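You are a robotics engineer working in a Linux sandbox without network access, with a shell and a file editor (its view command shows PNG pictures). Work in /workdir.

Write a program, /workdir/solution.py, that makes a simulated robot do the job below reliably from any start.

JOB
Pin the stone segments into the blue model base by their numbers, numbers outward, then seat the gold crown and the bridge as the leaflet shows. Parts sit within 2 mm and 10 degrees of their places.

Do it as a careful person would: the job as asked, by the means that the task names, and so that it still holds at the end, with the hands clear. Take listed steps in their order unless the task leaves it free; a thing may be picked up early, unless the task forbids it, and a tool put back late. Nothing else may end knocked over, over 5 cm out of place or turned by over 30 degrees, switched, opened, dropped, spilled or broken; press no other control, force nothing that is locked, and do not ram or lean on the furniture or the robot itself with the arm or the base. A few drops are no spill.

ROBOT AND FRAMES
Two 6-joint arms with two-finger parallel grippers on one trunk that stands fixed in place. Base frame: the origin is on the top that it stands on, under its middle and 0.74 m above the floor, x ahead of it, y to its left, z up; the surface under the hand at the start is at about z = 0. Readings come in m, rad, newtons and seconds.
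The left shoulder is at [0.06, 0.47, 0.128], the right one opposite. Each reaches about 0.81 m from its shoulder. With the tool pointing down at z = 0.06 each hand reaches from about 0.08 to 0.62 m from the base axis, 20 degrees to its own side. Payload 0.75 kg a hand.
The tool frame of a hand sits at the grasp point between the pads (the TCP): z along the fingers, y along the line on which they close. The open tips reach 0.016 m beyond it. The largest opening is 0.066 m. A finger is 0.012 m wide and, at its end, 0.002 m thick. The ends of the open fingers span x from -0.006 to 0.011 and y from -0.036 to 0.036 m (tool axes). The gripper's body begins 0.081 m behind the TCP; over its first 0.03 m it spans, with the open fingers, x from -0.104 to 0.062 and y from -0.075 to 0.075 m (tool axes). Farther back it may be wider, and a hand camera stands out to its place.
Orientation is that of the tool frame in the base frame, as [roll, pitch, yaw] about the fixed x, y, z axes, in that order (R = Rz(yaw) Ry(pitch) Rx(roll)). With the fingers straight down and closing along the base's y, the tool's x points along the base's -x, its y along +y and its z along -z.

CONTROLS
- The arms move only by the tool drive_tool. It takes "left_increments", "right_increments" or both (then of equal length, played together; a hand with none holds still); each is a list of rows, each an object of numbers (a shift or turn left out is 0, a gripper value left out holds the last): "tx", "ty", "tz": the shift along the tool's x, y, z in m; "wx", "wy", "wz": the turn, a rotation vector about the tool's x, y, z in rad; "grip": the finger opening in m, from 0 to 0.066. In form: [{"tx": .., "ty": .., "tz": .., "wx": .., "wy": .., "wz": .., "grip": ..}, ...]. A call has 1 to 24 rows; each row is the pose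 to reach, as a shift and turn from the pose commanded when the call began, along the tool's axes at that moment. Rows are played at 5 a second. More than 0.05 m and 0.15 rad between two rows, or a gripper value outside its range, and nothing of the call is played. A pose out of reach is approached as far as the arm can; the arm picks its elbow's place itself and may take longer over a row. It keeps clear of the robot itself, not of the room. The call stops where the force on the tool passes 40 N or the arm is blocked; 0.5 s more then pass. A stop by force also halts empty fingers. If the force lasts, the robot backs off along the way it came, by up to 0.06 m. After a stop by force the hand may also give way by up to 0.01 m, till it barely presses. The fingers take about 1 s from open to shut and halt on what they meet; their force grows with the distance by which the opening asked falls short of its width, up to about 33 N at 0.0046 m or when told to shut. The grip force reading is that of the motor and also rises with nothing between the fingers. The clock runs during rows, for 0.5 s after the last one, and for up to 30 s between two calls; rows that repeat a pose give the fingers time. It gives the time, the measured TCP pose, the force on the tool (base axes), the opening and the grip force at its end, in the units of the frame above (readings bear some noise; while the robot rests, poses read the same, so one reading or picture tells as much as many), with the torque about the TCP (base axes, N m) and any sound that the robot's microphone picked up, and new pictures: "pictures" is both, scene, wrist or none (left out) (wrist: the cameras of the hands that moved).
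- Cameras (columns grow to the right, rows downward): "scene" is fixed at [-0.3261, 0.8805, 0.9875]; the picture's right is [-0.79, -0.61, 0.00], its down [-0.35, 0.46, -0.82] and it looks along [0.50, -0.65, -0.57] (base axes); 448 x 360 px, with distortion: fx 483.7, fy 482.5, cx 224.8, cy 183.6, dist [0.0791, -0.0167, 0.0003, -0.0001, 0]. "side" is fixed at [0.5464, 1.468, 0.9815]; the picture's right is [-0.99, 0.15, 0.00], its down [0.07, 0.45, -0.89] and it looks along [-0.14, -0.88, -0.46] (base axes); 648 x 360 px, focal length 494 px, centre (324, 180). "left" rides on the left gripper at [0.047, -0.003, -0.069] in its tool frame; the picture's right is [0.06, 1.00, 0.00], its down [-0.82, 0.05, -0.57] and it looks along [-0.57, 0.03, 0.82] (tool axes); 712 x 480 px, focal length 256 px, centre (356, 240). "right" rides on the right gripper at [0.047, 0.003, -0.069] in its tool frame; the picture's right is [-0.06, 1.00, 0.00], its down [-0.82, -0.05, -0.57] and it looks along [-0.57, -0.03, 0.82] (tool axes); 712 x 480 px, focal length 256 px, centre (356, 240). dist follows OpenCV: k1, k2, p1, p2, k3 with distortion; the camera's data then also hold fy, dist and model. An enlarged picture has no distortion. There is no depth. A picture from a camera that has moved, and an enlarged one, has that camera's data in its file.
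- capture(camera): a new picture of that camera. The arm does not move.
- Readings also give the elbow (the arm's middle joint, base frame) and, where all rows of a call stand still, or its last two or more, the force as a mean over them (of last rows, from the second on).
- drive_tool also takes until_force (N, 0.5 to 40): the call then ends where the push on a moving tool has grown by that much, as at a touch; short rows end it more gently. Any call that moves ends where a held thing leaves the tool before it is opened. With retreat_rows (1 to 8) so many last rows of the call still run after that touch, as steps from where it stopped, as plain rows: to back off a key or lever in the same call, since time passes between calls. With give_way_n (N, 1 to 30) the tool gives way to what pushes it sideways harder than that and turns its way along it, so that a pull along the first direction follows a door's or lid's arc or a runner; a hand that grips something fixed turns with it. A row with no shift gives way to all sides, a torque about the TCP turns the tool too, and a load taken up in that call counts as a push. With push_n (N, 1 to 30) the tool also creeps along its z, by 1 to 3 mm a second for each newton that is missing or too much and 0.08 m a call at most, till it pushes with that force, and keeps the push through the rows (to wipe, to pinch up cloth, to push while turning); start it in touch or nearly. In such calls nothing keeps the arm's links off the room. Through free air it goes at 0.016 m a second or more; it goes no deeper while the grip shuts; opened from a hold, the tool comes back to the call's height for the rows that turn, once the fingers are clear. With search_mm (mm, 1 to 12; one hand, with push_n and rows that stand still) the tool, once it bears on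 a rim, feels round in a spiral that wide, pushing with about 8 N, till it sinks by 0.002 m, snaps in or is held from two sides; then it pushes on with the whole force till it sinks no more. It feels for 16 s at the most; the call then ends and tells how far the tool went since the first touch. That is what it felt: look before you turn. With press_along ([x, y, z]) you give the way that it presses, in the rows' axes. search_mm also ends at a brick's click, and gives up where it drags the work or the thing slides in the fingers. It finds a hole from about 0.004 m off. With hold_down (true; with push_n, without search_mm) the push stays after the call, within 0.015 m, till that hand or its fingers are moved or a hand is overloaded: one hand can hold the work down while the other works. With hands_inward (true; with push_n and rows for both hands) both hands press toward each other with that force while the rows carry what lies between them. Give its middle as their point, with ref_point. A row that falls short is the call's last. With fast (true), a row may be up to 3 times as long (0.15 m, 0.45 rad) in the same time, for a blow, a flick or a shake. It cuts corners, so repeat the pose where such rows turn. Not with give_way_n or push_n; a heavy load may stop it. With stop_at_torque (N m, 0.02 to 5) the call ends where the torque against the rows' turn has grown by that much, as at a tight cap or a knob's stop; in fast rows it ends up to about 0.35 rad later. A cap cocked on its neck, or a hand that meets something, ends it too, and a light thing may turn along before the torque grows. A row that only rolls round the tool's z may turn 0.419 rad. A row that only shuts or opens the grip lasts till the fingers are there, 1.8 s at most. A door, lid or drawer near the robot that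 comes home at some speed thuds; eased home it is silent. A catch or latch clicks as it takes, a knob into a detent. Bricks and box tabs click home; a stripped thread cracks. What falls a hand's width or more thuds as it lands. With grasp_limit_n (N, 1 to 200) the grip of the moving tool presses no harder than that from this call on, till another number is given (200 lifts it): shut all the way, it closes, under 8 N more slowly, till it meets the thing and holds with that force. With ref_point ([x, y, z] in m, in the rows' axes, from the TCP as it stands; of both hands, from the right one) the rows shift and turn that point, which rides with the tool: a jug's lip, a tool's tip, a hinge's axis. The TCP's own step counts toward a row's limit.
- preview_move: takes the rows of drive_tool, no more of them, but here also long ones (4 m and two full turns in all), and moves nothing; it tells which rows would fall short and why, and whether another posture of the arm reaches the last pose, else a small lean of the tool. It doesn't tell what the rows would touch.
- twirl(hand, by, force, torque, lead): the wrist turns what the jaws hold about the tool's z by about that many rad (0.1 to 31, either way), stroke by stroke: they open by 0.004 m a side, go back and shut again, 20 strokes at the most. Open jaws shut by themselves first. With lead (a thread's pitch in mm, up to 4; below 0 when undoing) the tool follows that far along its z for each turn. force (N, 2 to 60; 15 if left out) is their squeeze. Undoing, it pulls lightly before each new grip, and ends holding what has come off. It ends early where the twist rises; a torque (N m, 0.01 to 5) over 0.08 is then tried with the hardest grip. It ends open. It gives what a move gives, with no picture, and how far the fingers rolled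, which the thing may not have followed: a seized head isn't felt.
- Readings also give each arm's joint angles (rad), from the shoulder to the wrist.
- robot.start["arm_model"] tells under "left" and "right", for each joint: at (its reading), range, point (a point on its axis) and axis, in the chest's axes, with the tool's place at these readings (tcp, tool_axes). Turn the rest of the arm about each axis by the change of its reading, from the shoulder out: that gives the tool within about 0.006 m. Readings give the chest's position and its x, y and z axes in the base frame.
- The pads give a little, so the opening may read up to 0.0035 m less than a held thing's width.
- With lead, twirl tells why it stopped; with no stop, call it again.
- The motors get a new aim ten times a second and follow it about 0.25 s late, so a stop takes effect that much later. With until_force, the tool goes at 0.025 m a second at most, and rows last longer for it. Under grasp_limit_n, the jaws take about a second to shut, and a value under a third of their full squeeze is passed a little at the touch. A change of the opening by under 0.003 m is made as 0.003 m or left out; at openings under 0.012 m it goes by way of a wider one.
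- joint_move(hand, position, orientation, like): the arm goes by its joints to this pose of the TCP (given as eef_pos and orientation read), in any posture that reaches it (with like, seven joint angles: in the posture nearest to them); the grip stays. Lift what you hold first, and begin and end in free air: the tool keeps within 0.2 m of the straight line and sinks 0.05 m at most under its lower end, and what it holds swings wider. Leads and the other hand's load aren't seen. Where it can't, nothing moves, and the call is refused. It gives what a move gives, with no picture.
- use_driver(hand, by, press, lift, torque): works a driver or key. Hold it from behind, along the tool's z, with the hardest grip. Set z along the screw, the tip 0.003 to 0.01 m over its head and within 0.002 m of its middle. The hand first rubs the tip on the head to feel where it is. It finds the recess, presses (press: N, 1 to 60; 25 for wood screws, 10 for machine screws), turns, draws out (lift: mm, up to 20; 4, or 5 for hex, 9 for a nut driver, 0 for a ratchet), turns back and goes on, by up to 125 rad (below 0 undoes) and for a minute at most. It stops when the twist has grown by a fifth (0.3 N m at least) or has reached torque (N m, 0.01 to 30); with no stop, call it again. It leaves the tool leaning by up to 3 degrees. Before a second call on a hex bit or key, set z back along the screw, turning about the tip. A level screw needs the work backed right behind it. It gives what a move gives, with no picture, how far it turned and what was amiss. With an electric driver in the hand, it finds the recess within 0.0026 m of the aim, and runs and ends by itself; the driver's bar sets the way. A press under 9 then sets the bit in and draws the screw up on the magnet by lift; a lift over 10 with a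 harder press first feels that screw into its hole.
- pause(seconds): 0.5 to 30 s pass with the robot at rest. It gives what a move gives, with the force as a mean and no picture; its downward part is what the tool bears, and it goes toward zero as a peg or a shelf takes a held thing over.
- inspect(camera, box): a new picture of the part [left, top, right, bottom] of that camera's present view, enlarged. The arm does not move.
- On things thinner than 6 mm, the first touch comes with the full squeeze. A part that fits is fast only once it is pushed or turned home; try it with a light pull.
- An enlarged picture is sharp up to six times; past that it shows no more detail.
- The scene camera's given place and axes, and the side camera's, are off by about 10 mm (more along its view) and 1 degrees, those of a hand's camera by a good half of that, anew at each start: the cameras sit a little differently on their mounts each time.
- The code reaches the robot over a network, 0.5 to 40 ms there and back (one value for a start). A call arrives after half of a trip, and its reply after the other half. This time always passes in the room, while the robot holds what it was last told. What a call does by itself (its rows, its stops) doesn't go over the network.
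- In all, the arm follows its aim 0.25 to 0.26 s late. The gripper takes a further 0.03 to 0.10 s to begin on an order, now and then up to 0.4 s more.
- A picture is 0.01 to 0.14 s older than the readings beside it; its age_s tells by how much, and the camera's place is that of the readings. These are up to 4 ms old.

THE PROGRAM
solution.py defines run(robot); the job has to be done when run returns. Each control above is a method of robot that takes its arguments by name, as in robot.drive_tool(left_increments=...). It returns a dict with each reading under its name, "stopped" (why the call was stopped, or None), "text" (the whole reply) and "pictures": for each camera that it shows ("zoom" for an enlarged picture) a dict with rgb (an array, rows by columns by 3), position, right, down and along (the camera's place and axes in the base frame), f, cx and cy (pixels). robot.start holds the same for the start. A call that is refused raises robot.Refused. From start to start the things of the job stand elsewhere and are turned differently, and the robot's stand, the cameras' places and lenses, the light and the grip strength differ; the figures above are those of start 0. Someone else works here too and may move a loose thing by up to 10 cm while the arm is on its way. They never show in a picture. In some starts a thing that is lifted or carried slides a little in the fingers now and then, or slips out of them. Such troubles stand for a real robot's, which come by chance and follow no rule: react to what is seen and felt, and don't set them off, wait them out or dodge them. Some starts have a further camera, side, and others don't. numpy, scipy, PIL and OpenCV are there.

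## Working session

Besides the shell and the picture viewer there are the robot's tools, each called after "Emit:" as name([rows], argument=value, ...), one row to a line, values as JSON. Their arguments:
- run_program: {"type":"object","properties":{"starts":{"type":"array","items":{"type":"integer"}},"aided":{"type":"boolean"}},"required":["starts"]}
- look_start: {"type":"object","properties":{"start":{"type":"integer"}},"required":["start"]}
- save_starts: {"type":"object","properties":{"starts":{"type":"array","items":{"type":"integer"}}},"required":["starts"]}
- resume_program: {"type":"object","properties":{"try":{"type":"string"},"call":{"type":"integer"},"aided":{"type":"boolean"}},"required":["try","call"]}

Start 0 reads:
time_s: 0.0
left_eef_pos: [0.397, 0.4709, 0.2935]
left_orientation: [3.14, -0.01, 3.142]
left_ft_force: [-0.3, 0.0, 0.2]
left_moment: [-0.01, -0.01, 0.01]
left_gripper_width: 0.0659
left_grasp_force: 0.0
left_joint angles: [-0.002, -0.045, 0.0, 1.405, -0.002, 1.794, -0.003]
left_elbow: [0.1059, 0.4702, 0.4302]
right_eef_pos: [0.3898, -0.4276, 0.2987]
right_orientation: [-3.138, -0.011, -3.142]
right_ft_force: [-0.3, -0.3, 0.2]
right_moment: [0.04, -0.04, -0.05]
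right_gripper_width: 0.0659
right_grasp_force: 0.0
right_joint angles: [0.129, -0.056, 0.0, 1.4, -0.002, 1.81, 0.127]
right_elbow: [0.1019, -0.4651, 0.4311]
chest position: [0.0001, 0.0001, 0.128]
chest axes: [[1.0, 0.0, 0.0], [0.0, 1.0, 0.0], [0.0, 0.0, 1.0]]
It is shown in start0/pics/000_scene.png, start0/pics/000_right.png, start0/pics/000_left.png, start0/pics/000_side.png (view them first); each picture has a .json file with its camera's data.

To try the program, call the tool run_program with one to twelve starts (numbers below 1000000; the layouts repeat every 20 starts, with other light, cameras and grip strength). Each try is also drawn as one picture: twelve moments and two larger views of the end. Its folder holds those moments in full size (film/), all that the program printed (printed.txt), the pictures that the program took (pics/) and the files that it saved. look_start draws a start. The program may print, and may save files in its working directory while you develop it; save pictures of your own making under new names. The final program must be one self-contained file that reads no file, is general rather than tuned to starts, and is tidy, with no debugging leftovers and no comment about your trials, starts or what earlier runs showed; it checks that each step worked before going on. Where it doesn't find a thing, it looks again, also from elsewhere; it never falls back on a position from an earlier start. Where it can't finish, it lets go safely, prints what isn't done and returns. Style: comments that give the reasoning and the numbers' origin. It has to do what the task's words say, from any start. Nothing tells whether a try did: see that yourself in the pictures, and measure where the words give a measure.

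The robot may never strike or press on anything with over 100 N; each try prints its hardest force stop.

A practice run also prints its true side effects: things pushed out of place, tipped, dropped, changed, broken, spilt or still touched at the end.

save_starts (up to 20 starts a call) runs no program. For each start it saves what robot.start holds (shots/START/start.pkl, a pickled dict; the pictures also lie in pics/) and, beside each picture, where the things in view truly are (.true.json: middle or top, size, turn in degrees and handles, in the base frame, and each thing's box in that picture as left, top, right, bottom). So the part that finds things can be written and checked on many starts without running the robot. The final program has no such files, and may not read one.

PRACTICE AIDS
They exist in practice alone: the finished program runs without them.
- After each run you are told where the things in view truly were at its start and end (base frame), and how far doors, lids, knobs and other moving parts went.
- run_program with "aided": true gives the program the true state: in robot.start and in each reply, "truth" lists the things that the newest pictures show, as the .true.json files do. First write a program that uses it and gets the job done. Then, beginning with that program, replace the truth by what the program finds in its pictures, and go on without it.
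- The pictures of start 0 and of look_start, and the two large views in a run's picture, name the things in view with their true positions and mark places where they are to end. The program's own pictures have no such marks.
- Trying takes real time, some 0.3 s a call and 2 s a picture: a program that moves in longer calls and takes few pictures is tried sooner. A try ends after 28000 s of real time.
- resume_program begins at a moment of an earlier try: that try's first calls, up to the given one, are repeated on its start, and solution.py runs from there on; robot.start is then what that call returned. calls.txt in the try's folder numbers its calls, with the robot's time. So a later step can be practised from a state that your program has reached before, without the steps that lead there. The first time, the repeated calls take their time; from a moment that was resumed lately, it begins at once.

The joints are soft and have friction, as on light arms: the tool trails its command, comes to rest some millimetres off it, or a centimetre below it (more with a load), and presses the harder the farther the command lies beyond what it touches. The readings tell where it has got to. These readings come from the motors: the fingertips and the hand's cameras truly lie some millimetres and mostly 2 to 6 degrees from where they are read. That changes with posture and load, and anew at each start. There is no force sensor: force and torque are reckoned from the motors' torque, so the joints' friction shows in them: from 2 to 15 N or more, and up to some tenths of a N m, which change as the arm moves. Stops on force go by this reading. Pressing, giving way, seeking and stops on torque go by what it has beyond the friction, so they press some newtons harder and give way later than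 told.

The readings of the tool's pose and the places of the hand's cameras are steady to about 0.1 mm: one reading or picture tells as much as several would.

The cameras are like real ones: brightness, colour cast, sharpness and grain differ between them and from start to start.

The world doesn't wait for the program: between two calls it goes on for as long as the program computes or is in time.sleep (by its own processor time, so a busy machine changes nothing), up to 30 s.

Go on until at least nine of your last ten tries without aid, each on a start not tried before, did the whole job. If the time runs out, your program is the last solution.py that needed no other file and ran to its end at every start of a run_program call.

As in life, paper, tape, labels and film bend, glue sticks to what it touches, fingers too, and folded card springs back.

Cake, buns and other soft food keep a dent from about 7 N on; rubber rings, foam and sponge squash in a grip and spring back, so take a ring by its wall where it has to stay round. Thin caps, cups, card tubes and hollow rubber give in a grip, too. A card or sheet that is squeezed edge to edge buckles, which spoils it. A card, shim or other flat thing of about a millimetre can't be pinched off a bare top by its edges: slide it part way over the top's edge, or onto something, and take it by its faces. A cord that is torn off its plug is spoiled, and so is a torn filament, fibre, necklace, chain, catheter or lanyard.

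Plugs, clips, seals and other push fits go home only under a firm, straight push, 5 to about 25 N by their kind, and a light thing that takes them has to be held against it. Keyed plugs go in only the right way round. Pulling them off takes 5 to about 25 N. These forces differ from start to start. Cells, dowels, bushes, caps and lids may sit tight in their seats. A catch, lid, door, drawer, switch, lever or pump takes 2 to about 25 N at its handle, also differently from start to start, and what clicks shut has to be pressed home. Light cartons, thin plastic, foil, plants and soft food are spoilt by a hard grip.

```bash
cd /workdir; ls -laR . | head -50; for f in start0/pics/*.json; do echo $f; cat $f; echo; done; nproc; free -g; python3 -V
```

```text
.:
total 16
drwxr-xr-x  4 agent agent 4096 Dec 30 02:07 .
drwxr-xr-x 22 root  root  4096 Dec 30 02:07 ..
drwxr-xr-x  2 agent agent 4096 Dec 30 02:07 pics
drwxr-xr-x  3 agent agent 4096 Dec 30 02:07 start0

./pics:
total 8
drwxr-xr-x 2 agent agent 4096 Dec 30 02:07 .
drwxr-xr-x 4 agent agent 4096 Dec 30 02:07 ..

./start0:
total 12
drwxr-xr-x 3 agent agent 4096 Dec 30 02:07 .
drwxr-xr-x 4 agent agent 4096 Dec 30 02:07 ..
drwxr-xr-x 2 agent agent 4096 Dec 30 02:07 pics

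./start0/pics:
total 1552
drwxr-xr-x 2 agent agent   4096 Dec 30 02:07 .
drwxr-xr-x 3 agent agent   4096 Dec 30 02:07 ..
-rw-r--r-- 1 agent agent    195 Jan  1  1970 000_left.json
-rw-r--r-- 1 agent agent 520875 Jan  1  1970 000_left.png
-rw-r--r-- 1 agent agent    201 Jan  1  1970 000_right.json
-rw-r--r-- 1 agent agent 483584 Jan  1  1970 000_right.png
-rw-r--r-- 1 agent agent    278 Jan  1  1970 000_scene.json
-rw-r--r-- 1 agent agent 256697 Jan  1  1970 000_scene.png
-rw-r--r-- 1 agent agent    196 Jan  1  1970 000_side.json
-rw-r--r-- 1 agent agent 294117 Jan  1  1970 000_side.png
start0/pics/000_left.json
{"position": [0.35, 0.4671, 0.363], "right": [-0.0585, 0.9983, 0.0041], "down": [0.8229, 0.0459, 0.5663], "along": [0.5652, 0.0365, -0.8241], "f": 256.1, "cx": 356.0, "cy": 240.0, "age_s": 0.041}
start0/pics/000_right.json
{"position": [0.3425, -0.4255, 0.3679], "right": [0.0599, 0.9982, -0.0032], "down": [0.8231, -0.0477, 0.5659], "along": [0.5647, -0.0366, -0.8245], "f": 256.1, "cx": 356.0, "cy": 240.0, "age_s": 0.046}
start0/pics/000_scene.json
{"position": [-0.3261, 0.8805, 0.9875], "right": [-0.7926, -0.6098, 0.0], "down": [-0.3505, 0.4556, -0.8183], "along": [0.499, -0.6485, -0.5748], "f": 483.7, "cx": 224.8, "cy": 183.6, "fy": 482.5, "dist": [0.0791, -0.0167, 0.0003, -0.0001, 0], "model": "radial", "age_s": 0.122}
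start0/pics/000_side.json
{"position": [0.5464, 1.468, 0.9815], "right": [-0.9882, 0.1534, 0.0], "down": [0.0701, 0.4516, -0.8895], "along": [-0.1365, -0.8789, -0.457], "f": 494.5, "cx": 324.0, "cy": 180.0, "age_s": 0.092}
2
               total        used        free      shared  buff/cache   available
Mem:               3           0           3           0           0           3
Swap:              0           0           0
Python 3.13.15
```

View /workdir/start0/pics/000_scene.png

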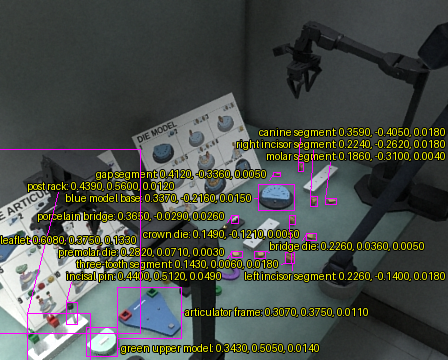

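View /workdir/start0/pics/000_right.png

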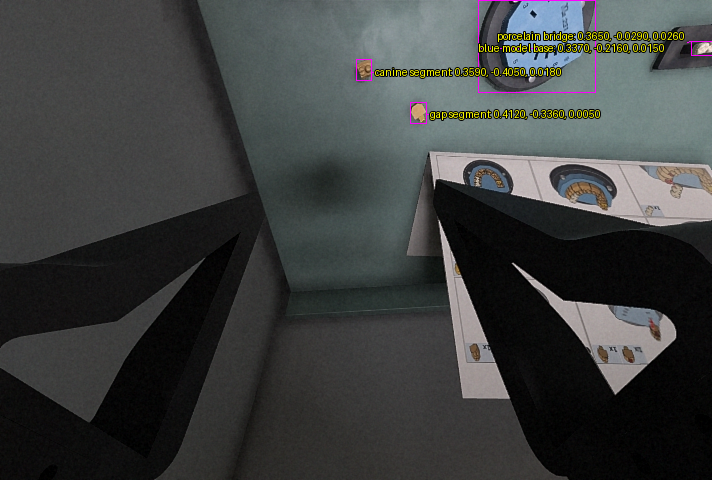

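View /workdir/start0/pics/000_left.png

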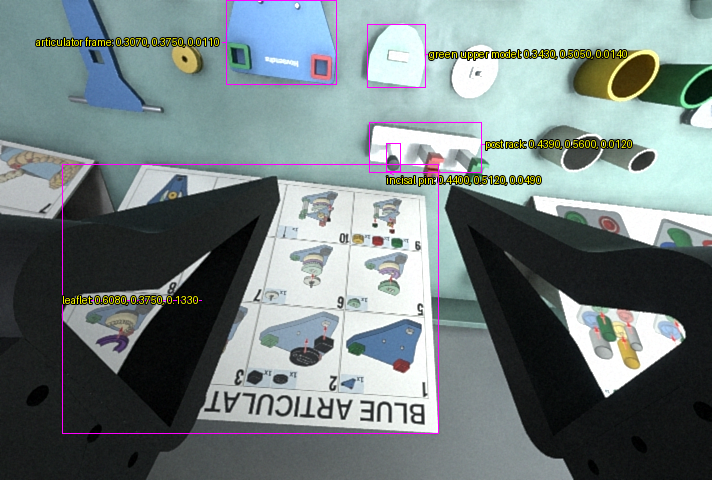

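View /workdir/start0/pics/000_side.png

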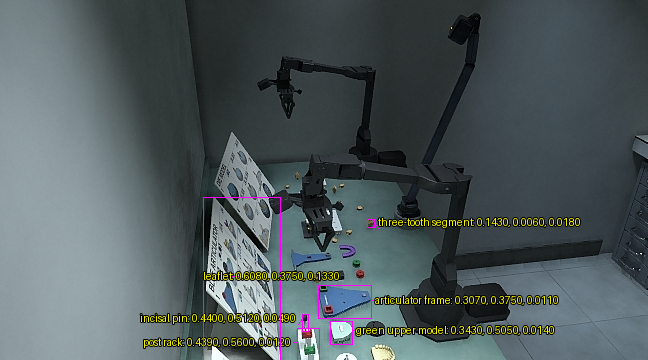

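Emit:
save_starts(starts=[0,1,2,3,4,5,6,7,8,9,10,11,12,13,14,15,16,17,18,19])

```text
shots/0: start.pkl, pics/000_scene.true.json, pics/000_right.true.json, pics/000_left.true.json, pics/000_side.true.json
shots/1: start.pkl, pics/000_scene.true.json, pics/000_right.true.json, pics/000_left.true.json, pics/000_side.true.json
shots/2: start.pkl, pics/000_scene.true.json, pics/000_right.true.json, pics/000_left.true.json, pics/000_side.true.json
shots/3: start.pkl, pics/000_scene.true.json, pics/000_right.true.json, pics/000_left.true.json, pics/000_side.true.json
shots/4: start.pkl, pics/000_scene.true.json, pics/000_right.true.json, pics/000_left.true.json, pics/000_side.true.json
shots/5: start.pkl, pics/000_scene.true.json, pics/000_right.true.json, pics/000_left.true.json, pics/000_side.true.json
shots/6: start.pkl, pics/000_scene.true.json, pics/000_right.true.json, pics/000_left.true.json, pics/000_side.true.json
shots/7: start.pkl, pics/000_scene.true.json, pics/000_right.true.json, pics/000_left.true.json, pics/000_side.true.json
shots/8: start.pkl, pics/000_scene.true.json, pics/000_right.true.json, pics/000_left.true.json, pics/000_side.true.json
shots/9: start.pkl, pics/000_scene.true.json, pics/000_right.true.json, pics/000_left.true.json, pics/000_side.true.json
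shots/10: start.pkl, pics/000_scene.true.json, pics/000_right.true.json, pics/000_left.true.json, pics/000_side.true.json
shots/11: start.pkl, pics/000_scene.true.json, pics/000_right.true.json, pics/000_left.true.json, pics/000_side.true.json
shots/12: start.pkl, pics/000_scene.true.json, pics/000_right.true.json, pics/000_left.true.json, pics/000_side.true.json
shots/13: start.pkl, pics/000_scene.true.json, pics/000_right.true.json, pics/000_left.true.json, pics/000_side.true.json
shots/14: start.pkl, pics/000_scene.true.json, pics/000_right.true.json, pics/000_left.true.json, pics/000_side.true.json
shots/15: start.pkl, pics/000_scene.true.json, pics/000_right.true.json, pics/000_left.true.json, pics/000_side.true.json
shots/16: start.pkl, pics/000_scene.true.json, pics/000_right.true.json, pics/000_left.true.json, pics/000_side.true.json
shots/17: start.pkl, pics/000_scene.true.json, pics/000_right.true.json, pics/000_left.true.json, pics/000_side.true.json
shots/18: start.pkl, pics/000_scene.true.json, pics/000_right.true.json, pics/000_left.true.json, pics/000_side.true.json
shots/19: start.pkl, pics/000_scene.true.json, pics/000_right.true.json, pics/000_left.true.json, pics/000_side.true.json
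```

```bash
cd /workdir; ls -R shots/0; cat shots/0/pics/000_scene.true.json; echo; python3 -c "
import pickle
d=pickle.load(open('shots/0/start.pkl','rb'))
for k,v in d.items():
    if k!='pictures': print(k,':',v)
for k,v in d['pictures'].items():
    print(k,{a:(b if a!='rgb' else b.shape) for a,b in v.items()})
"; pip list 2>/dev/null
```

```text
shots/0:
pics
start.pkl

shots/0/pics:
000_left.json
000_left.png
000_left.true.json
000_right.json
000_right.png
000_right.true.json
000_scene.json
000_scene.png
000_scene.true.json
000_side.json
000_side.png
000_side.true.json
{"time_s": 0.0, "things": [{"name": "blue model base", "centre": [0.337, -0.216, 0.015], "size": [0.116, 0.116, 0.03], "yaw": 28.0, "tilt": 0, "foot_top_z": [0.0, 0.03], "box": [258, 184, 294, 210]}, {"name": "molar segment", "centre": [0.186, -0.31, 0.004], "size": [0.009, 0.016, 0.034], "yaw": 135.0, "tilt": 90, "foot_top_z": [-0.001, 0.009], "box": [325, 198, 336, 204]}, {"name": "crown die", "centre": [0.149, -0.121, 0.005], "size": [0.011, 0.016, 0.031], "yaw": -75.0, "tilt": 90, "foot_top_z": [-0.001, 0.011], "box": [306, 233, 316, 240]}, {"name": "three-tooth segment", "centre": [0.143, 0.006, 0.018], "size": [0.025, 0.017, 0.036], "yaw": -173.0, "tilt": 1, "foot_top_z": [0.0, 0.036], "box": [285, 252, 294, 263]}, {"name": "left incisor segment", "centre": [0.226, -0.14, 0.018], "size": [0.019, 0.017, 0.036], "yaw": 178.0, "tilt": 0, "foot_top_z": [0.0, 0.036], "box": [289, 215, 295, 224]}, {"name": "right incisor segment", "centre": [0.224, -0.262, 0.018], "size": [0.02, 0.017, 0.036], "yaw": -103.0, "tilt": 0, "foot_top_z": [0.0, 0.036], "box": [310, 196, 317, 206]}, {"name": "canine segment", "centre": [0.359, -0.405, 0.018], "size": [0.017, 0.016, 0.036], "yaw": -76.0, "tilt": 0, "foot_top_z":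 [0.0, 0.036], "box": [298, 162, 303, 171]}, {"name": "premolar die", "centre": [0.282, 0.071, 0.003], "size": [0.008, 0.016, 0.031], "yaw": -34.0, "tilt": 90, "foot_top_z": [-0.001, 0.008], "box": [231, 251, 242, 257]}, {"name": "gap segment", "centre": [0.412, -0.336, 0.005], "size": [0.01, 0.016, 0.026], "yaw": 123.0, "tilt": 90, "foot_top_z": [-0.001, 0.01], "box": [273, 172, 280, 176]}, {"name": "bridge die", "centre": [0.226, 0.036, 0.005], "size": [0.01, 0.016, 0.031], "yaw": 141.0, "tilt": 90, "foot_top_z": [0.0, 0.01], "box": [254, 251, 265, 258]}, {"name": "porcelain bridge", "centre": [0.365, -0.029, 0.026], "size": [0.028, 0.011, 0.008], "yaw": -91.0, "tilt": 0, "foot_top_z": [0.022, 0.03], "box": [231, 215, 238, 223]}, {"name": "incisal pin", "centre": [0.44, 0.512, 0.049], "size": [0.014, 0.014, 0.086], "yaw": -90.0, "tilt": 2, "foot_top_z": [0.006, 0.092], "box": [66, 302, 77, 324]}, {"name": "green upper model", "centre": [0.343, 0.505, 0.014], "size": [0.062, 0.054, 0.028], "yaw": -90.0, "tilt": 0, "foot_top_z": [0.0, 0.028], "box": [86, 327, 117, 356]}, {"name": "post rack", "centre": [0.439, 0.56, 0.012], "size": [0.14, 0.044, 0.024], "yaw": -90.0, "tilt": 0, "foot_top_z": [0.0, 0.024], "box": [27, 313, 90, 369]}, {"name": "leaflet", "centre": [0.608, 0.375, 0.133], "size": [0.42, 0.193, 0.265], "yaw": -90.0, "tilt": 0, "foot_top_z": [0.0, 0.265], "box": [-9, 149, 140, 333]}, {"name": "articulator frame", "centre": [0.307, 0.375, 0.011], "size": [0.122, 0.145, 0.021], "yaw": -90.0, "tilt": 0, "foot_top_z": [0.0, 0.021], "box": [117, 287, 181, 338]}]}
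stopped : None
text : time_s: 0.0
left_eef_pos: [0.397, 0.4709, 0.2935]
left_orientation: [3.14, -0.01, 3.142]
left_ft_force: [-0.3, 0.0, 0.2]
left_moment: [-0.01, -0.01, 0.01]
left_gripper_width: 0.0659
left_grasp_force: 0.0
left_joint angles: [-0.002, -0.045, 0.0, 1.405, -0.002, 1.794, -0.003]
left_elbow: [0.1059, 0.4702, 0.4302]
right_eef_pos: [0.3898, -0.4276, 0.2987]
right_orientation: [-3.138, -0.011, -3.142]
right_ft_force: [-0.3, -0.3, 0.2]
right_moment: [0.04, -0.04, -0.05]
right_gripper_width: 0.0659
right_grasp_force: 0.0
right_joint angles: [0.129, -0.056, 0.0, 1.4, -0.002, 1.81, 0.127]
right_elbow: [0.1019, -0.4651, 0.4311]
chest position: [0.0001, 0.0001, 0.128]
chest axes: [[1.0, 0.0, 0.0], [0.0, 1.0, 0.0], [0.0, 0.0, 1.0]]
time_s : 0.0
left_eef_pos : [0.397, 0.4709, 0.2935]
left_orientation : [3.14, -0.01, 3.142]
left_ft_force : [-0.3, 0.0, 0.2]
left_moment : [-0.01, -0.01, 0.01]
left_gripper_width : 0.0659
left_grasp_force : 0.0
left_joint angles : [-0.002, -0.045, 0.0, 1.405, -0.002, 1.794, -0.003]
left_elbow : [0.1059, 0.4702, 0.4302]
right_eef_pos : [0.3898, -0.4276, 0.2987]
right_orientation : [-3.138, -0.011, -3.142]
right_ft_force : [-0.3, -0.3, 0.2]
right_moment : [0.04, -0.04, -0.05]
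right_gripper_width : 0.0659
right_grasp_force : 0.0
right_joint angles : [0.129, -0.056, 0.0, 1.4, -0.002, 1.81, 0.127]
right_elbow : [0.1019, -0.4651, 0.4311]
chest position : [0.0001, 0.0001, 0.128]
chest axes : [[1.0, 0.0, 0.0], [0.0, 1.0, 0.0], [0.0, 0.0, 1.0]]
arm_model : {'left': {'at': [-0.00122, -0.0459, 0.0, 1.40516, -0.00209, 1.79367, -0.00314], 'range': [[-3.05433, 3.05433], [-1.81514, 1.22173], [0.0, 0.0], [0.03491, 3.10669], [-3.05433, 3.05433], [-1.8326, 2.19911], [-3.05433, 3.05433]], 'point': [[0.06, 0.47, -0.048], [0.06, 0.47, 0.0], [0.06, 0.47, 0.0], [0.1057, 0.4701, 0.3024], [0.3013, 0.4703, 0.3444], [0.399, 0.4704, 0.3654], [0.3978, 0.4706, 0.2607]], 'axis': [[0.0, 0.0, -1.0], [-0.0013, 1.0, 0.0], [0.0, 0.0, 0.0], [-0.0013, 1.0, 0.0], [-0.9777, -0.0012, -0.21], [-0.0017, 1.0, 0.0021], [0.0114, -0.002, 0.9999]], 'slides': [False, False, False, False, False, False, False], 'tcp': [0.3968, 0.4708, 0.1657], 'tool_axes': [[-0.9999, 0.0007, 0.0106], [0.0007, 1.0, 0.002], [-0.0106, 0.002, -0.9999]]}, 'right': {'at': [0.12898, -0.05603, 0.0, 1.39958, -0.00192, 1.81026, 0.12723], 'range': [[-3.05433, 3.05433], [-1.81514, 1.22173], [0.0, 0.0], [0.03491, 3.10669], [-3.05433, 3.05433], [-1.8326, 2.19911], [-3.05433, 3.05433]], 'point': [[0.06, -0.47, -0.048], [0.06, -0.47, 0.0], [0.06, -0.47, 0.0], [0.1023, -0.4645, 0.3029], [0.2956, -0.4395, 0.3479], [0.3922, -0.4269, 0.3705], [0.3909, -0.4273, 0.2657]], 'axis': [[0.0, 0.0, 1.0], [-0.1286, 0.9917, 0.0], [0.0, 0.0, 0.0], [-0.1286, 0.9917, 0.0], [0.9662, 0.1253, 0.2253], [-0.1282, 0.9917, -0.0018], [-0.0119, -0.0034, -0.9999]], 'slides': [False, False, False, False, False, False, False], 'tcp': [0.3899, -0.4276, 0.1707], 'tool_axes': [[-0.9999, -0.0005, 0.0111], [-0.0006, 1.0, -0.0034], [-0.0111, -0.0034, -0.9999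]]}}
scene {'position': array([-0.3261,  0.8805,  0.9875]), 'right': array([-0.7926, -0.6098,  0.    ]), 'down': array([-0.3505,  0.4556, -0.8183]), 'along': array([ 0.499 , -0.6485, -0.5748]), 'f': 483.7, 'cx': 224.8, 'cy': 183.6, 'fy': 482.5, 'dist': array([ 0.0791, -0.0167,  0.0003, -0.0001,  0.    ]), 'model': 'radial', 'age_s': 0.122, 'rgb': (360, 448, 3)}
right {'position': array([ 0.3425, -0.4255,  0.3679]), 'right': array([ 0.0599,  0.9982, -0.0032]), 'down': array([ 0.8231, -0.0477,  0.5659]), 'along': array([ 0.5647, -0.0366, -0.8245]), 'f': 256.1, 'cx': 356.0, 'cy': 240.0, 'age_s': 0.046, 'rgb': (480, 712, 3)}
left {'position': array([0.35  , 0.4671, 0.363 ]), 'right': array([-0.0585,  0.9983,  0.0041]), 'down': array([0.8229, 0.0459, 0.5663]), 'along': array([ 0.5652,  0.0365, -0.8241]), 'f': 256.1, 'cx': 356.0, 'cy': 240.0, 'age_s': 0.041, 'rgb': (480, 712, 3)}
side {'position': array([0.5464, 1.468 , 0.9815]), 'right': array([-0.9882,  0.1534,  0.    ]), 'down': array([ 0.0701,  0.4516, -0.8895]), 'along': array([-0.1365, -0.8789, -0.457 ]), 'f': 494.5, 'cx': 324.0, 'cy': 180.0, 'age_s': 0.092, 'rgb': (360, 648, 3)}
```

```bash
cd /workdir; python3 -c "
import json,glob
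for s in range(20):
    T={}
    for f in glob.glob(f'shots/{s}/pics/*.true.json'):
        for t in json.load(open(f))['things']:
            T[t['name']]=t
    print('---',s, [f.split('_')[-1] for f in glob.glob(f'shots/{s}/pics/*.png')])
    for n,t in sorted(T.items()):
        if s<4 or n not in ('incisal pin','green upper model','post rack','articulator frame'):
            print('  %-24s'%n,t['centre'],t['size'],t['yaw'],t['tilt'], [k for k in t if k not in ('name','centre','size','yaw','tilt','foot_top_z','box')])
"; python3 -c "
import numpy, scipy, cv2, PIL; print(numpy.__version__, scipy.__version__, cv2.__version__, PIL.__version__)"; python3 -c "import torch" ; python3 -c "import sklearn"; python3 -c "import matplotlib"; python3 -c "import numba"; which gcc g++ cc
```

```text
--- 0 ['scene.png', 'left.png', 'right.png', 'side.png']
  articulator frame        [0.307, 0.375, 0.011] [0.122, 0.145, 0.021] -90.0 0 []
  blue model base          [0.337, -0.216, 0.015] [0.116, 0.116, 0.03] 28.0 0 []
  bridge die               [0.226, 0.036, 0.005] [0.01, 0.016, 0.031] 141.0 90 []
  canine segment           [0.359, -0.405, 0.018] [0.017, 0.016, 0.036] -76.0 0 []
  crown die                [0.149, -0.121, 0.005] [0.011, 0.016, 0.031] -75.0 90 []
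  gap segment              [0.412, -0.336, 0.005] [0.01, 0.016, 0.026] 123.0 90 []
  green upper model        [0.343, 0.505, 0.014] [0.062, 0.054, 0.028] -90.0 0 []
  incisal pin              [0.44, 0.512, 0.049] [0.014, 0.014, 0.086] -90.0 2 []
  leaflet                  [0.608, 0.375, 0.133] [0.42, 0.193, 0.265] -90.0 0 []
  left incisor segment     [0.226, -0.14, 0.018] [0.019, 0.017, 0.036] 178.0 0 []
  molar segment            [0.186, -0.31, 0.004] [0.009, 0.016, 0.034] 135.0 90 []
  porcelain bridge         [0.365, -0.029, 0.026] [0.028, 0.011, 0.008] -91.0 0 []
  post rack                [0.439, 0.56, 0.012] [0.14, 0.044, 0.024] -90.0 0 []
  premolar die             [0.282, 0.071, 0.003] [0.008, 0.016, 0.031] -34.0 90 []
  right incisor segment    [0.224, -0.262, 0.018] [0.02, 0.017, 0.036] -103.0 0 []
  three-tooth segment      [0.143, 0.006, 0.018] [0.025, 0.017, 0.036] -173.0 1 []
--- 1 ['scene.png', 'left.png', 'right.png', 'side.png']
  articulator frame        [0.307, 0.375, 0.011] [0.122, 0.145, 0.021] -90.0 0 []
  blue model base          [0.31, -0.181, 0.015] [0.116, 0.116, 0.03] -90.0 0 []
  bridge die               [0.199, -0.045, 0.005] [0.01, 0.016, 0.031] 159.0 90 []
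  canine segment           [0.197, -0.458, 0.018] [0.017, 0.016, 0.036] 8.0 0 []
  crown die                [0.377, -0.39, 0.005] [0.011, 0.016, 0.031] -29.0 90 []
  die rack                 [0.269, -0.395, 0.009] [0.174, 0.04, 0.018] -90.0 0 []
  gap segment              [0.189, -0.305, 0.005] [0.01, 0.016, 0.026] -70.0 90 []
  green upper model        [0.343, 0.505, 0.014] [0.062, 0.054, 0.028] -90.0 0 []
  incisal pin              [0.44, 0.512, 0.049] [0.014, 0.014, 0.086] -90.0 2 []
  left incisor segment     [0.214, -0.184, 0.018] [0.019, 0.017, 0.036] -83.0 0 []
  molar segment            [0.186, -0.358, 0.004] [0.009, 0.016, 0.034] -98.0 90 []
  porcelain bridge         [0.373, -0.072, 0.026] [0.028, 0.011, 0.008] -81.0 0 []
  post rack                [0.439, 0.56, 0.012] [0.14, 0.044, 0.024] -90.0 0 []
  premolar die             [0.312, -0.09, 0.003] [0.008, 0.016, 0.031] -8.0 90 []
  right incisor segment    [0.159, -0.252, 0.018] [0.02, 0.017, 0.036] -80.0 0 []
  three-tooth segment      [0.129, -0.013, 0.018] [0.025, 0.017, 0.036] -119.0 1 []
--- 2 ['scene.png', 'left.png', 'right.png', 'side.png']
  blue model base          [0.317, -0.273, 0.015] [0.116, 0.116, 0.03] -98.0 0 []
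  bridge die               [0.224, -0.206, 0.005] [0.01, 0.016, 0.031] 164.0 90 []
  canine segment           [0.39, -0.398, 0.018] [0.017, 0.016, 0.036] -146.0 0 []
  crown die                [0.342, -0.399, 0.005] [0.011, 0.016, 0.031] 41.0 90 []
  gap segment              [0.081, -0.34, 0.005] [0.01, 0.016, 0.026] 79.0 90 []
  gold crown               [0.338, -0.033, 0.026] [0.01, 0.01, 0.008] -79.0 0 []
  green upper model        [0.343, 0.455, 0.014] [0.062, 0.054, 0.028] -90.0 0 []
  incisal pin              [0.44, 0.462, 0.049] [0.014, 0.014, 0.086] -90.0 2 []
  left incisor segment     [0.205, -0.291, 0.018] [0.019, 0.017, 0.036] -55.0 0 []
  molar segment            [0.197, -0.326, 0.004] [0.009, 0.016, 0.034] 171.0 90 []
  porcelain bridge         [0.348, -0.081, 0.026] [0.028, 0.011, 0.008] -79.0 0 []
  post rack                [0.439, 0.51, 0.012] [0.14, 0.044, 0.024] -90.0 0 []
  premolar die             [0.085, -0.111, 0.003] [0.008, 0.016, 0.031] 60.0 90 []
  right incisor segment    [0.138, -0.275, 0.018] [0.02, 0.017, 0.036] -175.0 0 []
  three-tooth segment      [0.292, -0.011, 0.011] [0.025, 0.017, 0.036] -63.0 90 []
  white mounting plate     [0.349, 0.55, 0.015] [0.052, 0.052, 0.03] -90.0 0 []
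--- 3 ['scene.png', 'left.png', 'right.png', 'side.png']
  articulator frame        [0.307, 0.375, 0.011] [0.122, 0.145, 0.021] -90.0 0 []
  blue model base          [0.352, -0.197, 0.015] [0.116, 0.116, 0.03] 164.0 0 []
  bridge die               [0.164, -0.189, 0.005] [0.01, 0.016, 0.031] -53.0 90 []
  canine segment           [0.172, -0.304, 0.018] [0.017, 0.016, 0.036] -22.0 0 []
  crown die                [0.205, -0.179, 0.005] [0.011, 0.016, 0.031] -35.0 90 []
  gap segment              [0.397, -0.421, 0.005] [0.01, 0.016, 0.026] 138.0 90 []
  green upper model        [0.343, 0.505, 0.014] [0.062, 0.054, 0.028] -90.0 0 []
  incisal pin              [0.44, 0.512, 0.049] [0.014, 0.014, 0.086] -90.0 2 []
  leaflet                  [0.608, 0.375, 0.133] [0.42, 0.193, 0.265] -90.0 0 []
  left incisor segment     [0.066, -0.119, 0.007] [0.019, 0.017, 0.036] -52.0 90 []
  molar segment            [0.231, -0.299, 0.024] [0.009, 0.016, 0.034] -86.0 0 []
  porcelain bridge         [0.359, -0.033, 0.026] [0.028, 0.011, 0.008] -86.0 0 []
  post rack                [0.439, 0.56, 0.012] [0.14, 0.044, 0.024] -90.0 0 []
  premolar die             [0.446, -0.012, 0.003] [0.008, 0.016, 0.031] -3.0 90 []
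  right incisor segment    [0.424, -0.306, 0.018] [0.02, 0.017, 0.036] 119.0 0 []
  three-tooth segment      [0.252, -0.088, 0.018] [0.025, 0.017, 0.036] 140.0 1 []
--- 4 ['scene.png', 'left.png', 'right.png', 'side.png']
  blue model base          [0.278, -0.218, 0.015] [0.116, 0.116, 0.03] -96.0 0 []
  bridge die               [0.386, -0.18, 0.005] [0.01, 0.016, 0.031] -80.0 90 []
  canine segment           [0.311, -0.392, 0.018] [0.017, 0.016, 0.036] 115.0 0 []
  crown die                [0.151, -0.336, 0.005] [0.011, 0.016, 0.031] -95.0 90 []
  gap segment              [0.186, -0.385, 0.005] [0.01, 0.016, 0.026] 90.0 90 []
  gold crown               [0.309, -0.017, 0.026] [0.01, 0.01, 0.008] -90.0 0 []
  leaflet                  [0.558, 0.375, 0.133] [0.42, 0.193, 0.265] -90.0 0 []
  left incisor segment     [0.17, -0.177, 0.018] [0.019, 0.017, 0.036] 61.0 0 []
  molar segment            [0.146, -0.235, 0.004] [0.009, 0.016, 0.034] -152.0 90 []
  porcelain bridge         [0.31, -0.066, 0.026] [0.028, 0.011, 0.008] -90.0 0 []
  premolar die             [0.393, -0.126, 0.003] [0.008, 0.016, 0.031] -68.0 90 []
  right incisor segment    [0.274, -0.342, 0.018] [0.02, 0.017, 0.036] 174.0 0 []
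  three-tooth segment      [0.145, -0.023, 0.018] [0.025, 0.017, 0.036] 87.0 1 []
--- 5 ['scene.png', 'left.png', 'right.png', 'side.png']
  blue model base          [0.206, -0.202, 0.015] [0.116, 0.116, 0.03] 97.0 0 []
  bridge die               [0.353, -0.262, 0.005] [0.01, 0.016, 0.031] -161.0 90 []
  canine segment           [0.378, -0.332, 0.018] [0.017, 0.016, 0.036] 178.0 0 []
  crown die                [0.351, -0.209, 0.005] [0.011, 0.016, 0.031] 80.0 90 []
  die rack                 [0.219, -0.395, 0.009] [0.174, 0.04, 0.018] -90.0 0 []
  gap segment              [0.316, -0.4, 0.005] [0.01, 0.016, 0.026] -67.0 90 []
  leaflet                  [0.558, 0.375, 0.133] [0.42, 0.193, 0.265] -90.0 0 []
  left incisor segment     [0.079, -0.127, 0.018] [0.019, 0.017, 0.036] 172.0 0 []
  molar segment            [0.026, -0.278, 0.004] [0.009, 0.016, 0.034] -58.0 90 []
  porcelain bridge         [0.342, -0.092, 0.026] [0.028, 0.011, 0.008] -75.0 0 []
  premolar die             [0.296, -0.244, 0.003] [0.008, 0.016, 0.031] 4.0 90 []
  right incisor segment    [0.323, -0.319, 0.018] [0.02, 0.017, 0.036] -18.0 0 []
  three-tooth segment      [0.057, -0.082, 0.018] [0.025, 0.017, 0.036] 123.0 1 []
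--- 6 ['scene.png', 'left.png', 'right.png', 'side.png']
  blue model base          [0.321, -0.204, 0.015] [0.116, 0.116, 0.03] -87.0 0 []
  bridge die               [0.347, -0.008, 0.005] [0.01, 0.016, 0.031] -15.0 90 []
  canine segment           [0.441, -0.427, 0.018] [0.017, 0.016, 0.036] 102.0 0 []
  crown die                [0.218, -0.26, 0.005] [0.011, 0.016, 0.031] -140.0 90 []
  die rack                 [0.269, -0.395, 0.009] [0.174, 0.04, 0.018] -90.0 0 []
  gap segment              [0.333, -0.31, 0.005] [0.01, 0.016, 0.026] -109.0 90 []
  left incisor segment     [0.129, -0.252, 0.018] [0.019, 0.017, 0.036] -48.0 0 []
  molar segment            [0.392, -0.385, 0.004] [0.009, 0.016, 0.034] 115.0 90 []
  porcelain bridge         [0.44, -0.158, 0.026] [0.028, 0.011, 0.008] -90.0 0 []
  premolar die             [0.381, -0.055, 0.003] [0.008, 0.016, 0.031] 80.0 90 []
  right incisor segment    [0.105, -0.321, 0.018] [0.02, 0.017, 0.036] 142.0 0 []
  three-tooth segment      [0.162, -0.076, 0.018] [0.025, 0.017, 0.036] -131.0 1 []
--- 7 ['scene.png', 'left.png', 'right.png', 'side.png']
  blue model base          [0.198, -0.199, 0.015] [0.116, 0.116, 0.03] -13.0 0 []
  bridge die               [0.381, -0.111, 0.005] [0.01, 0.016, 0.031] -178.0 90 []
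  canine segment           [0.119, -0.34, 0.018] [0.017, 0.016, 0.036] 40.0 0 []
  crown die                [0.301, -0.285, 0.005] [0.011, 0.016, 0.031] -69.0 90 []
  gap segment              [0.306, -0.351, 0.005] [0.01, 0.016, 0.026] 133.0 90 []
  gold crown               [0.315, -0.053, 0.026] [0.01, 0.01, 0.008] -95.0 0 []
  leaflet                  [0.558, 0.375, 0.133] [0.42, 0.193, 0.265] -90.0 0 []
  left incisor segment     [0.036, -0.192, 0.018] [0.019, 0.017, 0.036] -7.0 0 []
  molar segment            [0.03, -0.309, 0.004] [0.009, 0.016, 0.034] -71.0 90 []
  porcelain bridge         [0.311, -0.102, 0.026] [0.028, 0.011, 0.008] -95.0 0 []
  premolar die             [0.259, -0.001, 0.003] [0.008, 0.016, 0.031] 90.0 90 []
  right incisor segment    [0.098, -0.216, 0.018] [0.02, 0.017, 0.036] 168.0 0 []
  three-tooth segment      [0.188, 0.1, 0.009] [0.025, 0.017, 0.036] 50.0 115 []
--- 8 ['scene.png', 'left.png', 'right.png', 'side.png']
  blue model base          [0.21, -0.206, 0.015] [0.116, 0.116, 0.03] 175.0 0 []
  bridge die               [0.14, -0.043, 0.005] [0.01, 0.016, 0.031] 103.0 90 []
  canine segment           [0.278, -0.445, 0.018] [0.017, 0.016, 0.036] 131.0 0 []
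  crown die                [0.29, -0.357, 0.005] [0.011, 0.016, 0.031] -9.0 90 []
  crown stand              [0.37, -0.107, 0.013] [0.1, 0.04, 0.026] -99.0 0 []
  die rack                 [0.219, -0.035, 0.009] [0.14, 0.04, 0.018] -90.0 0 []
  gap segment              [0.297, -0.3, 0.005] [0.01, 0.016, 0.026] 136.0 90 []
  gold crown               [0.374, -0.079, 0.026] [0.01, 0.01, 0.008] -99.0 0 []
  left incisor segment     [0.169, -0.115, 0.018] [0.019, 0.017, 0.036] -66.0 0 []
  molar segment            [0.081, -0.291, 0.004] [0.009, 0.016, 0.034] 77.0 90 []
  porcelain bridge         [0.367, -0.128, 0.026] [0.028, 0.011, 0.008] -99.0 0 []
  premolar die             [0.328, 0.022, 0.003] [0.008, 0.016, 0.031] -76.0 90 []
  purple bite record       [0.2, 0.14, 0.004] [0.064, 0.05, 0.008] -90.0 0 []
  right incisor segment    [0.219, -0.327, 0.025] [0.02, 0.017, 0.036] -90.0 0 []
  three-tooth segment      [0.266, -0.024, 0.018] [0.025, 0.017, 0.036] 124.0 1 []
  upper arm                [0.326, 0.16, 0.008] [0.112, 0.127, 0.016] -90.0 0 []
--- 9 ['scene.png', 'left.png', 'right.png', 'side.png']
  blue model base          [0.301, -0.218, 0.015] [0.116, 0.116, 0.03] -88.0 0 []
  bridge die               [0.403, -0.216, 0.005] [0.01, 0.016, 0.031] -40.0 90 []
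  canine segment           [0.395, -0.284, 0.018] [0.017, 0.016, 0.036] -26.0 0 []
  crown die                [0.197, -0.211, 0.005] [0.011, 0.016, 0.031] 87.0 90 []
  gap segment              [0.182, -0.413, 0.005] [0.01, 0.016, 0.026] -151.0 90 []
  gold crown               [0.404, -0.002, 0.026] [0.01, 0.01, 0.008] -108.0 0 []
  left incisor segment     [0.195, -0.046, 0.018] [0.019, 0.017, 0.036] -166.0 0 []
  molar segment            [0.427, -0.362, 0.004] [0.009, 0.016, 0.034] 9.0 90 []
  porcelain bridge         [0.389, -0.049, 0.026] [0.028, 0.011, 0.008] -108.0 0 []
  premolar die             [0.37, -0.13, 0.003] [0.008, 0.016, 0.031] -82.0 90 []
  right incisor segment    [0.224, -0.305, 0.018] [0.02, 0.017, 0.036] -177.0 0 []
  three-tooth segment      [0.312, -0.081, 0.018] [0.025, 0.017, 0.036] 117.0 1 []
--- 10 ['scene.png', 'left.png', 'right.png', 'side.png']
  blue model base          [0.317, -0.189, 0.015] [0.116, 0.116, 0.03] 87.0 0 []
  bridge die               [0.197, -0.204, 0.005] [0.01, 0.016, 0.031] -160.0 90 []
  canine segment           [0.102, -0.306, 0.018] [0.017, 0.016, 0.036] -50.0 0 []
  crown die                [0.391, -0.34, 0.005] [0.011, 0.016, 0.031] 98.0 90 []
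  gap segment              [0.279, -0.39, 0.004] [0.01, 0.016, 0.026] -109.0 90 []
  gold crown               [0.331, -0.015, 0.026] [0.01, 0.01, 0.008] -84.0 0 []
  leaflet                  [0.558, 0.375, 0.133] [0.42, 0.193, 0.265] -90.0 0 []
  left incisor segment     [0.145, 0.004, 0.018] [0.019, 0.017, 0.036] 37.0 0 []
  molar segment            [0.16, -0.291, 0.004] [0.009, 0.016, 0.034] -72.0 90 []
  porcelain bridge         [0.336, -0.064, 0.026] [0.028, 0.011, 0.008] -84.0 0 []
  premolar die             [0.318, 0.035, 0.003] [0.008, 0.016, 0.031] 77.0 90 []
  right incisor segment    [0.227, -0.252, 0.018] [0.02, 0.017, 0.036] 56.0 0 []
  three-tooth segment      [0.155, 0.062, 0.018] [0.025, 0.017, 0.036] -123.0 1 []
--- 11 ['scene.png', 'left.png', 'right.png', 'side.png']
  blue model base          [0.327, -0.259, 0.015] [0.116, 0.116, 0.03] -65.0 0 []
  bridge die               [0.156, -0.018, 0.005] [0.01, 0.016, 0.031] -43.0 90 []
  canine segment           [0.218, -0.392, 0.018] [0.017, 0.016, 0.036] -87.0 0 []
  crown die                [0.358, -0.436, 0.005] [0.011, 0.016, 0.031] -86.0 90 []
  gap segment              [0.107, -0.325, 0.005] [0.01, 0.016, 0.026] 68.0 90 []
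  gold crown               [0.404, -0.041, 0.026] [0.01, 0.01, 0.008] -68.0 0 []
  left incisor segment     [0.156, -0.2, 0.018] [0.019, 0.017, 0.036] -78.0 0 []
  molar segment            [0.193, -0.436, 0.004] [0.009, 0.016, 0.034] 151.0 90 []
  porcelain bridge         [0.422, -0.087, 0.026] [0.028, 0.011, 0.008] -68.0 0 []
  premolar die             [0.212, -0.189, 0.003] [0.008, 0.016, 0.031] 12.0 90 []
  right incisor segment    [0.152, -0.345, 0.018] [0.02, 0.017, 0.036] 37.0 0 []
  three-tooth segment      [0.199, -0.095, 0.018] [0.025, 0.017, 0.036] -108.0 1 []
  white mounting plate     [0.349, 0.55, 0.015] [0.052, 0.052, 0.03] -90.0 0 []
--- 12 ['scene.png', 'left.png', 'right.png', 'side.png']
  blue model base          [0.249, -0.21, 0.015] [0.116, 0.116, 0.03] -90.0 0 []
  bridge die               [0.35, -0.247, 0.005] [0.01, 0.016, 0.031] 26.0 90 []
  canine segment           [0.28, -0.331, 0.018] [0.017, 0.016, 0.036] 104.0 0 []
  crown die                [0.297, -0.383, 0.005] [0.011, 0.016, 0.031] 111.0 90 []
  gap segment              [0.099, -0.306, 0.005] [0.01, 0.016, 0.026] -26.0 90 []
  gold crown               [0.314, 0.027, 0.026] [0.01, 0.01, 0.008] -82.0 0 []
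  leaflet                  [0.558, 0.375, 0.133] [0.42, 0.193, 0.265] -90.0 0 []
  left incisor segment     [0.022, -0.173, 0.018] [0.019, 0.017, 0.036] 82.0 0 []
  molar segment            [0.286, -0.294, 0.004] [0.009, 0.016, 0.034] -100.0 90 []
  porcelain bridge         [0.321, -0.022, 0.026] [0.028, 0.011, 0.008] -82.0 0 []
  premolar die             [0.464, -0.093, 0.003] [0.008, 0.016, 0.031] -175.0 90 []
  right incisor segment    [0.15, -0.296, 0.018] [0.02, 0.017, 0.036] 165.0 0 []
  three-tooth segment      [0.085, 0.014, 0.018] [0.025, 0.017, 0.036] 45.0 1 []
--- 13 ['scene.png', 'left.png', 'right.png', 'side.png']
  blue model base          [0.265, -0.248, 0.015] [0.116, 0.116, 0.03] 96.0 0 []
  bridge die               [0.104, -0.062, 0.005] [0.01, 0.016, 0.031] -76.0 90 []
  canine segment           [0.366, -0.436, 0.018] [0.017, 0.016, 0.036] -62.0 0 []
  crown die                [0.249, -0.578, 0.005] [0.011, 0.016, 0.031] -167.0 90 []
  die rack                 [0.269, -0.445, 0.009] [0.174, 0.04, 0.018] -90.0 0 []
  gap segment              [0.277, -0.543, 0.005] [0.01, 0.016, 0.026] 78.0 90 []
  gold crown               [0.358, -0.066, 0.026] [0.01, 0.01, 0.008] -113.0 0 []
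  left incisor segment     [0.151, -0.168, 0.018] [0.019, 0.017, 0.036] -88.0 0 []
  molar segment            [0.14, -0.339, 0.004] [0.009, 0.016, 0.034] 31.0 90 []
  porcelain bridge         [0.339, -0.112, 0.026] [0.028, 0.011, 0.008] -113.0 0 []
  premolar die             [0.378, 0.016, 0.003] [0.008, 0.016, 0.031] 124.0 90 []
  right incisor segment    [0.342, -0.391, 0.018] [0.02, 0.017, 0.036] -171.0 0 []
  three-tooth segment      [0.179, -0.02, 0.018] [0.025, 0.017, 0.036] -83.0 1 []
--- 14 ['scene.png', 'left.png', 'right.png', 'side.png']
  blue model base          [0.261, -0.221, 0.015] [0.116, 0.116, 0.03] 170.0 0 []
  bridge die               [0.297, 0.017, 0.005] [0.01, 0.016, 0.031] 151.0 90 []
  canine segment           [0.188, -0.433, 0.018] [0.017, 0.016, 0.036] 168.0 0 []
  gap segment              [0.203, -0.322, 0.005] [0.01, 0.016, 0.026] -160.0 90 []
  gold crown               [0.382, -0.07, 0.026] [0.01, 0.01, 0.008] -87.0 0 []
  leaflet                  [0.558, 0.375, 0.133] [0.42, 0.193, 0.265] -90.0 0 []
  left incisor segment     [0.371, -0.25, 0.018] [0.019, 0.017, 0.036] -28.0 0 []
  molar segment            [0.077, -0.239, 0.004] [0.009, 0.016, 0.034] -35.0 90 []
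  porcelain bridge         [0.385, -0.119, 0.026] [0.028, 0.011, 0.008] -87.0 0 []
  premolar die             [0.42, -0.258, 0.003] [0.008, 0.016, 0.031] 108.0 90 []
  right incisor segment    [0.22, -0.361, 0.008] [0.02, 0.017, 0.036] -134.0 90 []
  three-tooth segment      [0.127, -0.004, 0.018] [0.025, 0.017, 0.036] -142.0 1 []
--- 15 ['scene.png', 'left.png', 'right.png', 'side.png']
  blue model base          [0.232, -0.218, 0.015] [0.116, 0.116, 0.03] -180.0 0 []
  bridge die               [0.347, 0.001, 0.005] [0.01, 0.016, 0.031] -166.0 90 []
  canine segment           [0.285, -0.466, 0.018] [0.017, 0.016, 0.036] -148.0 0 []
  crown die                [0.064, -0.221, 0.005] [0.011, 0.016, 0.031] 4.0 90 []
  die rack                 [0.219, -0.395, 0.009] [0.174, 0.04, 0.018] -90.0 0 []
  gap segment              [0.156, -0.359, 0.005] [0.01, 0.016, 0.026] 174.0 90 []
  gold crown               [0.327, -0.065, 0.026] [0.01, 0.01, 0.008] -65.0 0 []
  leaflet                  [0.558, 0.375, 0.133] [0.42, 0.193, 0.265] -90.0 0 []
  left incisor segment     [0.297, 0.005, 0.018] [0.019, 0.017, 0.036] 124.0 0 []
  molar segment            [0.146, -0.32, 0.004] [0.009, 0.016, 0.034] 96.0 90 []
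  porcelain bridge         [0.348, -0.11, 0.026] [0.028, 0.011, 0.008] -65.0 0 []
  premolar die             [0.129, -0.155, 0.003] [0.008, 0.016, 0.031] 4.0 90 []
  right incisor segment    [0.303, -0.33, 0.018] [0.02, 0.017, 0.036] -145.0 0 []
  three-tooth segment      [0.113, 0.053, 0.018] [0.025, 0.017, 0.036] -38.0 1 []
--- 16 ['scene.png', 'left.png', 'right.png', 'side.png']
  blue model base          [0.293, -0.216, 0.015] [0.116, 0.116, 0.03] 177.0 0 []
  bridge die               [0.274, 0.062, 0.005] [0.01, 0.016, 0.031] -147.0 90 []
  canine segment           [0.267, -0.308, 0.018] [0.017, 0.016, 0.036] 175.0 0 []
  crown die                [0.38, -0.399, 0.005] [0.011, 0.016, 0.031] 3.0 90 []
  gap segment              [0.147, -0.332, 0.005] [0.01, 0.016, 0.026] 69.0 90 []
  gold crown               [0.355, 0.009, 0.026] [0.01, 0.01, 0.008] -114.0 0 []
  leaflet                  [0.558, 0.375, 0.133] [0.42, 0.193, 0.265] -90.0 0 []
  left incisor segment     [0.12, -0.083, 0.018] [0.019, 0.017, 0.036] 107.0 0 []
  molar segment            [0.193, -0.236, 0.004] [0.009, 0.016, 0.034] -179.0 90 []
  porcelain bridge         [0.335, -0.036, 0.026] [0.028, 0.011, 0.008] -114.0 0 []
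  premolar die             [0.399, -0.222, 0.003] [0.008, 0.016, 0.031] 66.0 90 []
  right incisor segment    [0.094, -0.174, 0.018] [0.02, 0.017, 0.036] 123.0 0 []
  three-tooth segment      [0.147, 0.005, 0.018] [0.025, 0.017, 0.036] -1.0 1 []
--- 17 ['scene.png', 'left.png', 'right.png', 'side.png']
  blue model base          [0.232, -0.194, 0.015] [0.116, 0.116, 0.03] -89.0 0 []
  bridge die               [0.277, -0.404, 0.005] [0.01, 0.016, 0.031] -57.0 90 []
  canine segment           [0.122, -0.269, 0.018] [0.017, 0.016, 0.036] 1.0 0 []
  crown die                [0.373, -0.282, 0.005] [0.011, 0.016, 0.031] 24.0 90 []
  gap segment              [0.059, -0.224, 0.005] [0.01, 0.016, 0.026] -143.0 90 []
  gold crown               [0.356, -0.005, 0.026] [0.01, 0.01, 0.008] -83.0 0 []
  leaflet                  [0.558, 0.375, 0.133] [0.42, 0.193, 0.265] -90.0 0 []
  left incisor segment     [0.138, -0.101, 0.018] [0.019, 0.017, 0.036] 61.0 0 []
  molar segment            [0.174, -0.285, 0.004] [0.009, 0.016, 0.034] 109.0 90 []
  porcelain bridge         [0.362, -0.054, 0.026] [0.028, 0.011, 0.008] -83.0 0 []
  premolar die             [0.273, -0.096, 0.003] [0.008, 0.016, 0.031] -154.0 90 []
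  right incisor segment    [0.104, -0.306, 0.018] [0.02, 0.017, 0.036] 115.0 0 []
  three-tooth segment      [0.228, 0.084, 0.018] [0.025, 0.017, 0.036] 7.0 1 []
--- 18 ['scene.png', 'left.png', 'right.png', 'side.png']
  blue model base          [0.31, -0.197, 0.015] [0.116, 0.116, 0.03] -81.0 0 []
  bridge die               [0.231, 0.106, 0.008] [0.01, 0.016, 0.031] 77.0 63 []
  canine segment           [0.408, -0.341, 0.018] [0.017, 0.016, 0.036] 125.0 0 []
  crown die                [0.404, -0.492, 0.005] [0.011, 0.016, 0.031] 171.0 90 []
  crown stand              [0.361, -0.015, 0.013] [0.1, 0.04, 0.026] -72.0 0 []
  die rack                 [0.269, -0.035, 0.009] [0.14, 0.04, 0.018] -90.0 0 []
  gap segment              [0.194, -0.361, 0.005] [0.01, 0.016, 0.026] -22.0 90 []
  gold crown               [0.352, 0.012, 0.026] [0.01, 0.01, 0.008] -72.0 0 []
  left incisor segment     [0.169, -0.196, 0.018] [0.019, 0.017, 0.036] 109.0 0 []
  molar segment            [0.208, -0.271, 0.004] [0.009, 0.016, 0.034] -8.0 90 []
  porcelain bridge         [0.368, -0.035, 0.026] [0.028, 0.011, 0.008] -72.0 0 []
  premolar die             [0.216, -0.183, 0.003] [0.008, 0.016, 0.031] -49.0 90 []
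  purple bite record       [0.218, 0.15, 0.004] [0.064, 0.05, 0.008] -96.0 0 []
  right incisor segment    [0.415, -0.278, 0.018] [0.02, 0.017, 0.036] -124.0 0 []
  three-tooth segment      [0.22, 0.018, 0.018] [0.025, 0.017, 0.036] -155.0 1 []
  upper arm                [0.376, 0.16, 0.008] [0.112, 0.127, 0.016] -90.0 0 []
--- 19 ['scene.png', 'left.png', 'right.png', 'side.png']
  blue model base          [0.257, -0.192, 0.015] [0.116, 0.116, 0.03] -175.0 0 []
  bridge die               [0.141, -0.31, 0.005] [0.01, 0.016, 0.031] 175.0 90 []
  canine segment           [0.353, -0.474, 0.018] [0.017, 0.016, 0.036] 11.0 0 []
  crown die                [0.417, -0.329, 0.005] [0.011, 0.016, 0.031] -122.0 90 []
  die rack                 [0.269, -0.395, 0.009] [0.174, 0.04, 0.018] -90.0 0 []
  gap segment              [0.116, -0.249, 0.005] [0.01, 0.016, 0.026] -4.0 90 []
  gold crown               [0.344, -0.011, 0.026] [0.01, 0.01, 0.008] -57.0 0 []
  left incisor segment     [0.106, -0.175, 0.018] [0.019, 0.017, 0.036] -143.0 0 []
  molar segment            [0.233, -0.289, 0.004] [0.009, 0.016, 0.034] 99.0 90 []
  porcelain bridge         [0.372, -0.052, 0.026] [0.028, 0.011, 0.008] -57.0 0 []
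  premolar die             [0.4, 0.065, 0.003] [0.008, 0.016, 0.031] -72.0 90 []
  right incisor segment    [0.33, -0.331, 0.018] [0.02, 0.017, 0.036] -176.0 0 []
  three-tooth segment      [0.219, 0.023, 0.018] [0.025, 0.017, 0.036] -128.0 1 []
2.3.5 1.16.1 4.12.0 12.3.0Traceback (most recent call last):
  File "<string>", line 1, in <module>
    import torch
ModuleNotFoundError: No module named 'torch'
Traceback (most recent call last):
  File "<string>", line 1, in <module>
    import sklearn
ModuleNotFoundError: No module named 'sklearn'
Traceback (most recent call last):
  File "<string>", line 1, in <module>
    import matplotlib
ModuleNotFoundError: No module named 'matplotlib'
Traceback (most recent call last):
  File "<string>", line 1, in <module>
    import numba
ModuleNotFoundError: No module named 'numba'
which: no gcc in (/usr/local/sbin:/usr/local/bin:/usr/sbin:/usr/bin:/sbin:/bin)
which: no g++ in (/usr/local/sbin:/usr/local/bin:/usr/sbin:/usr/bin:/sbin:/bin)
which: no cc in (/usr/local/sbin:/usr/local/bin:/usr/sbin:/usr/bin:/sbin:/bin)
```

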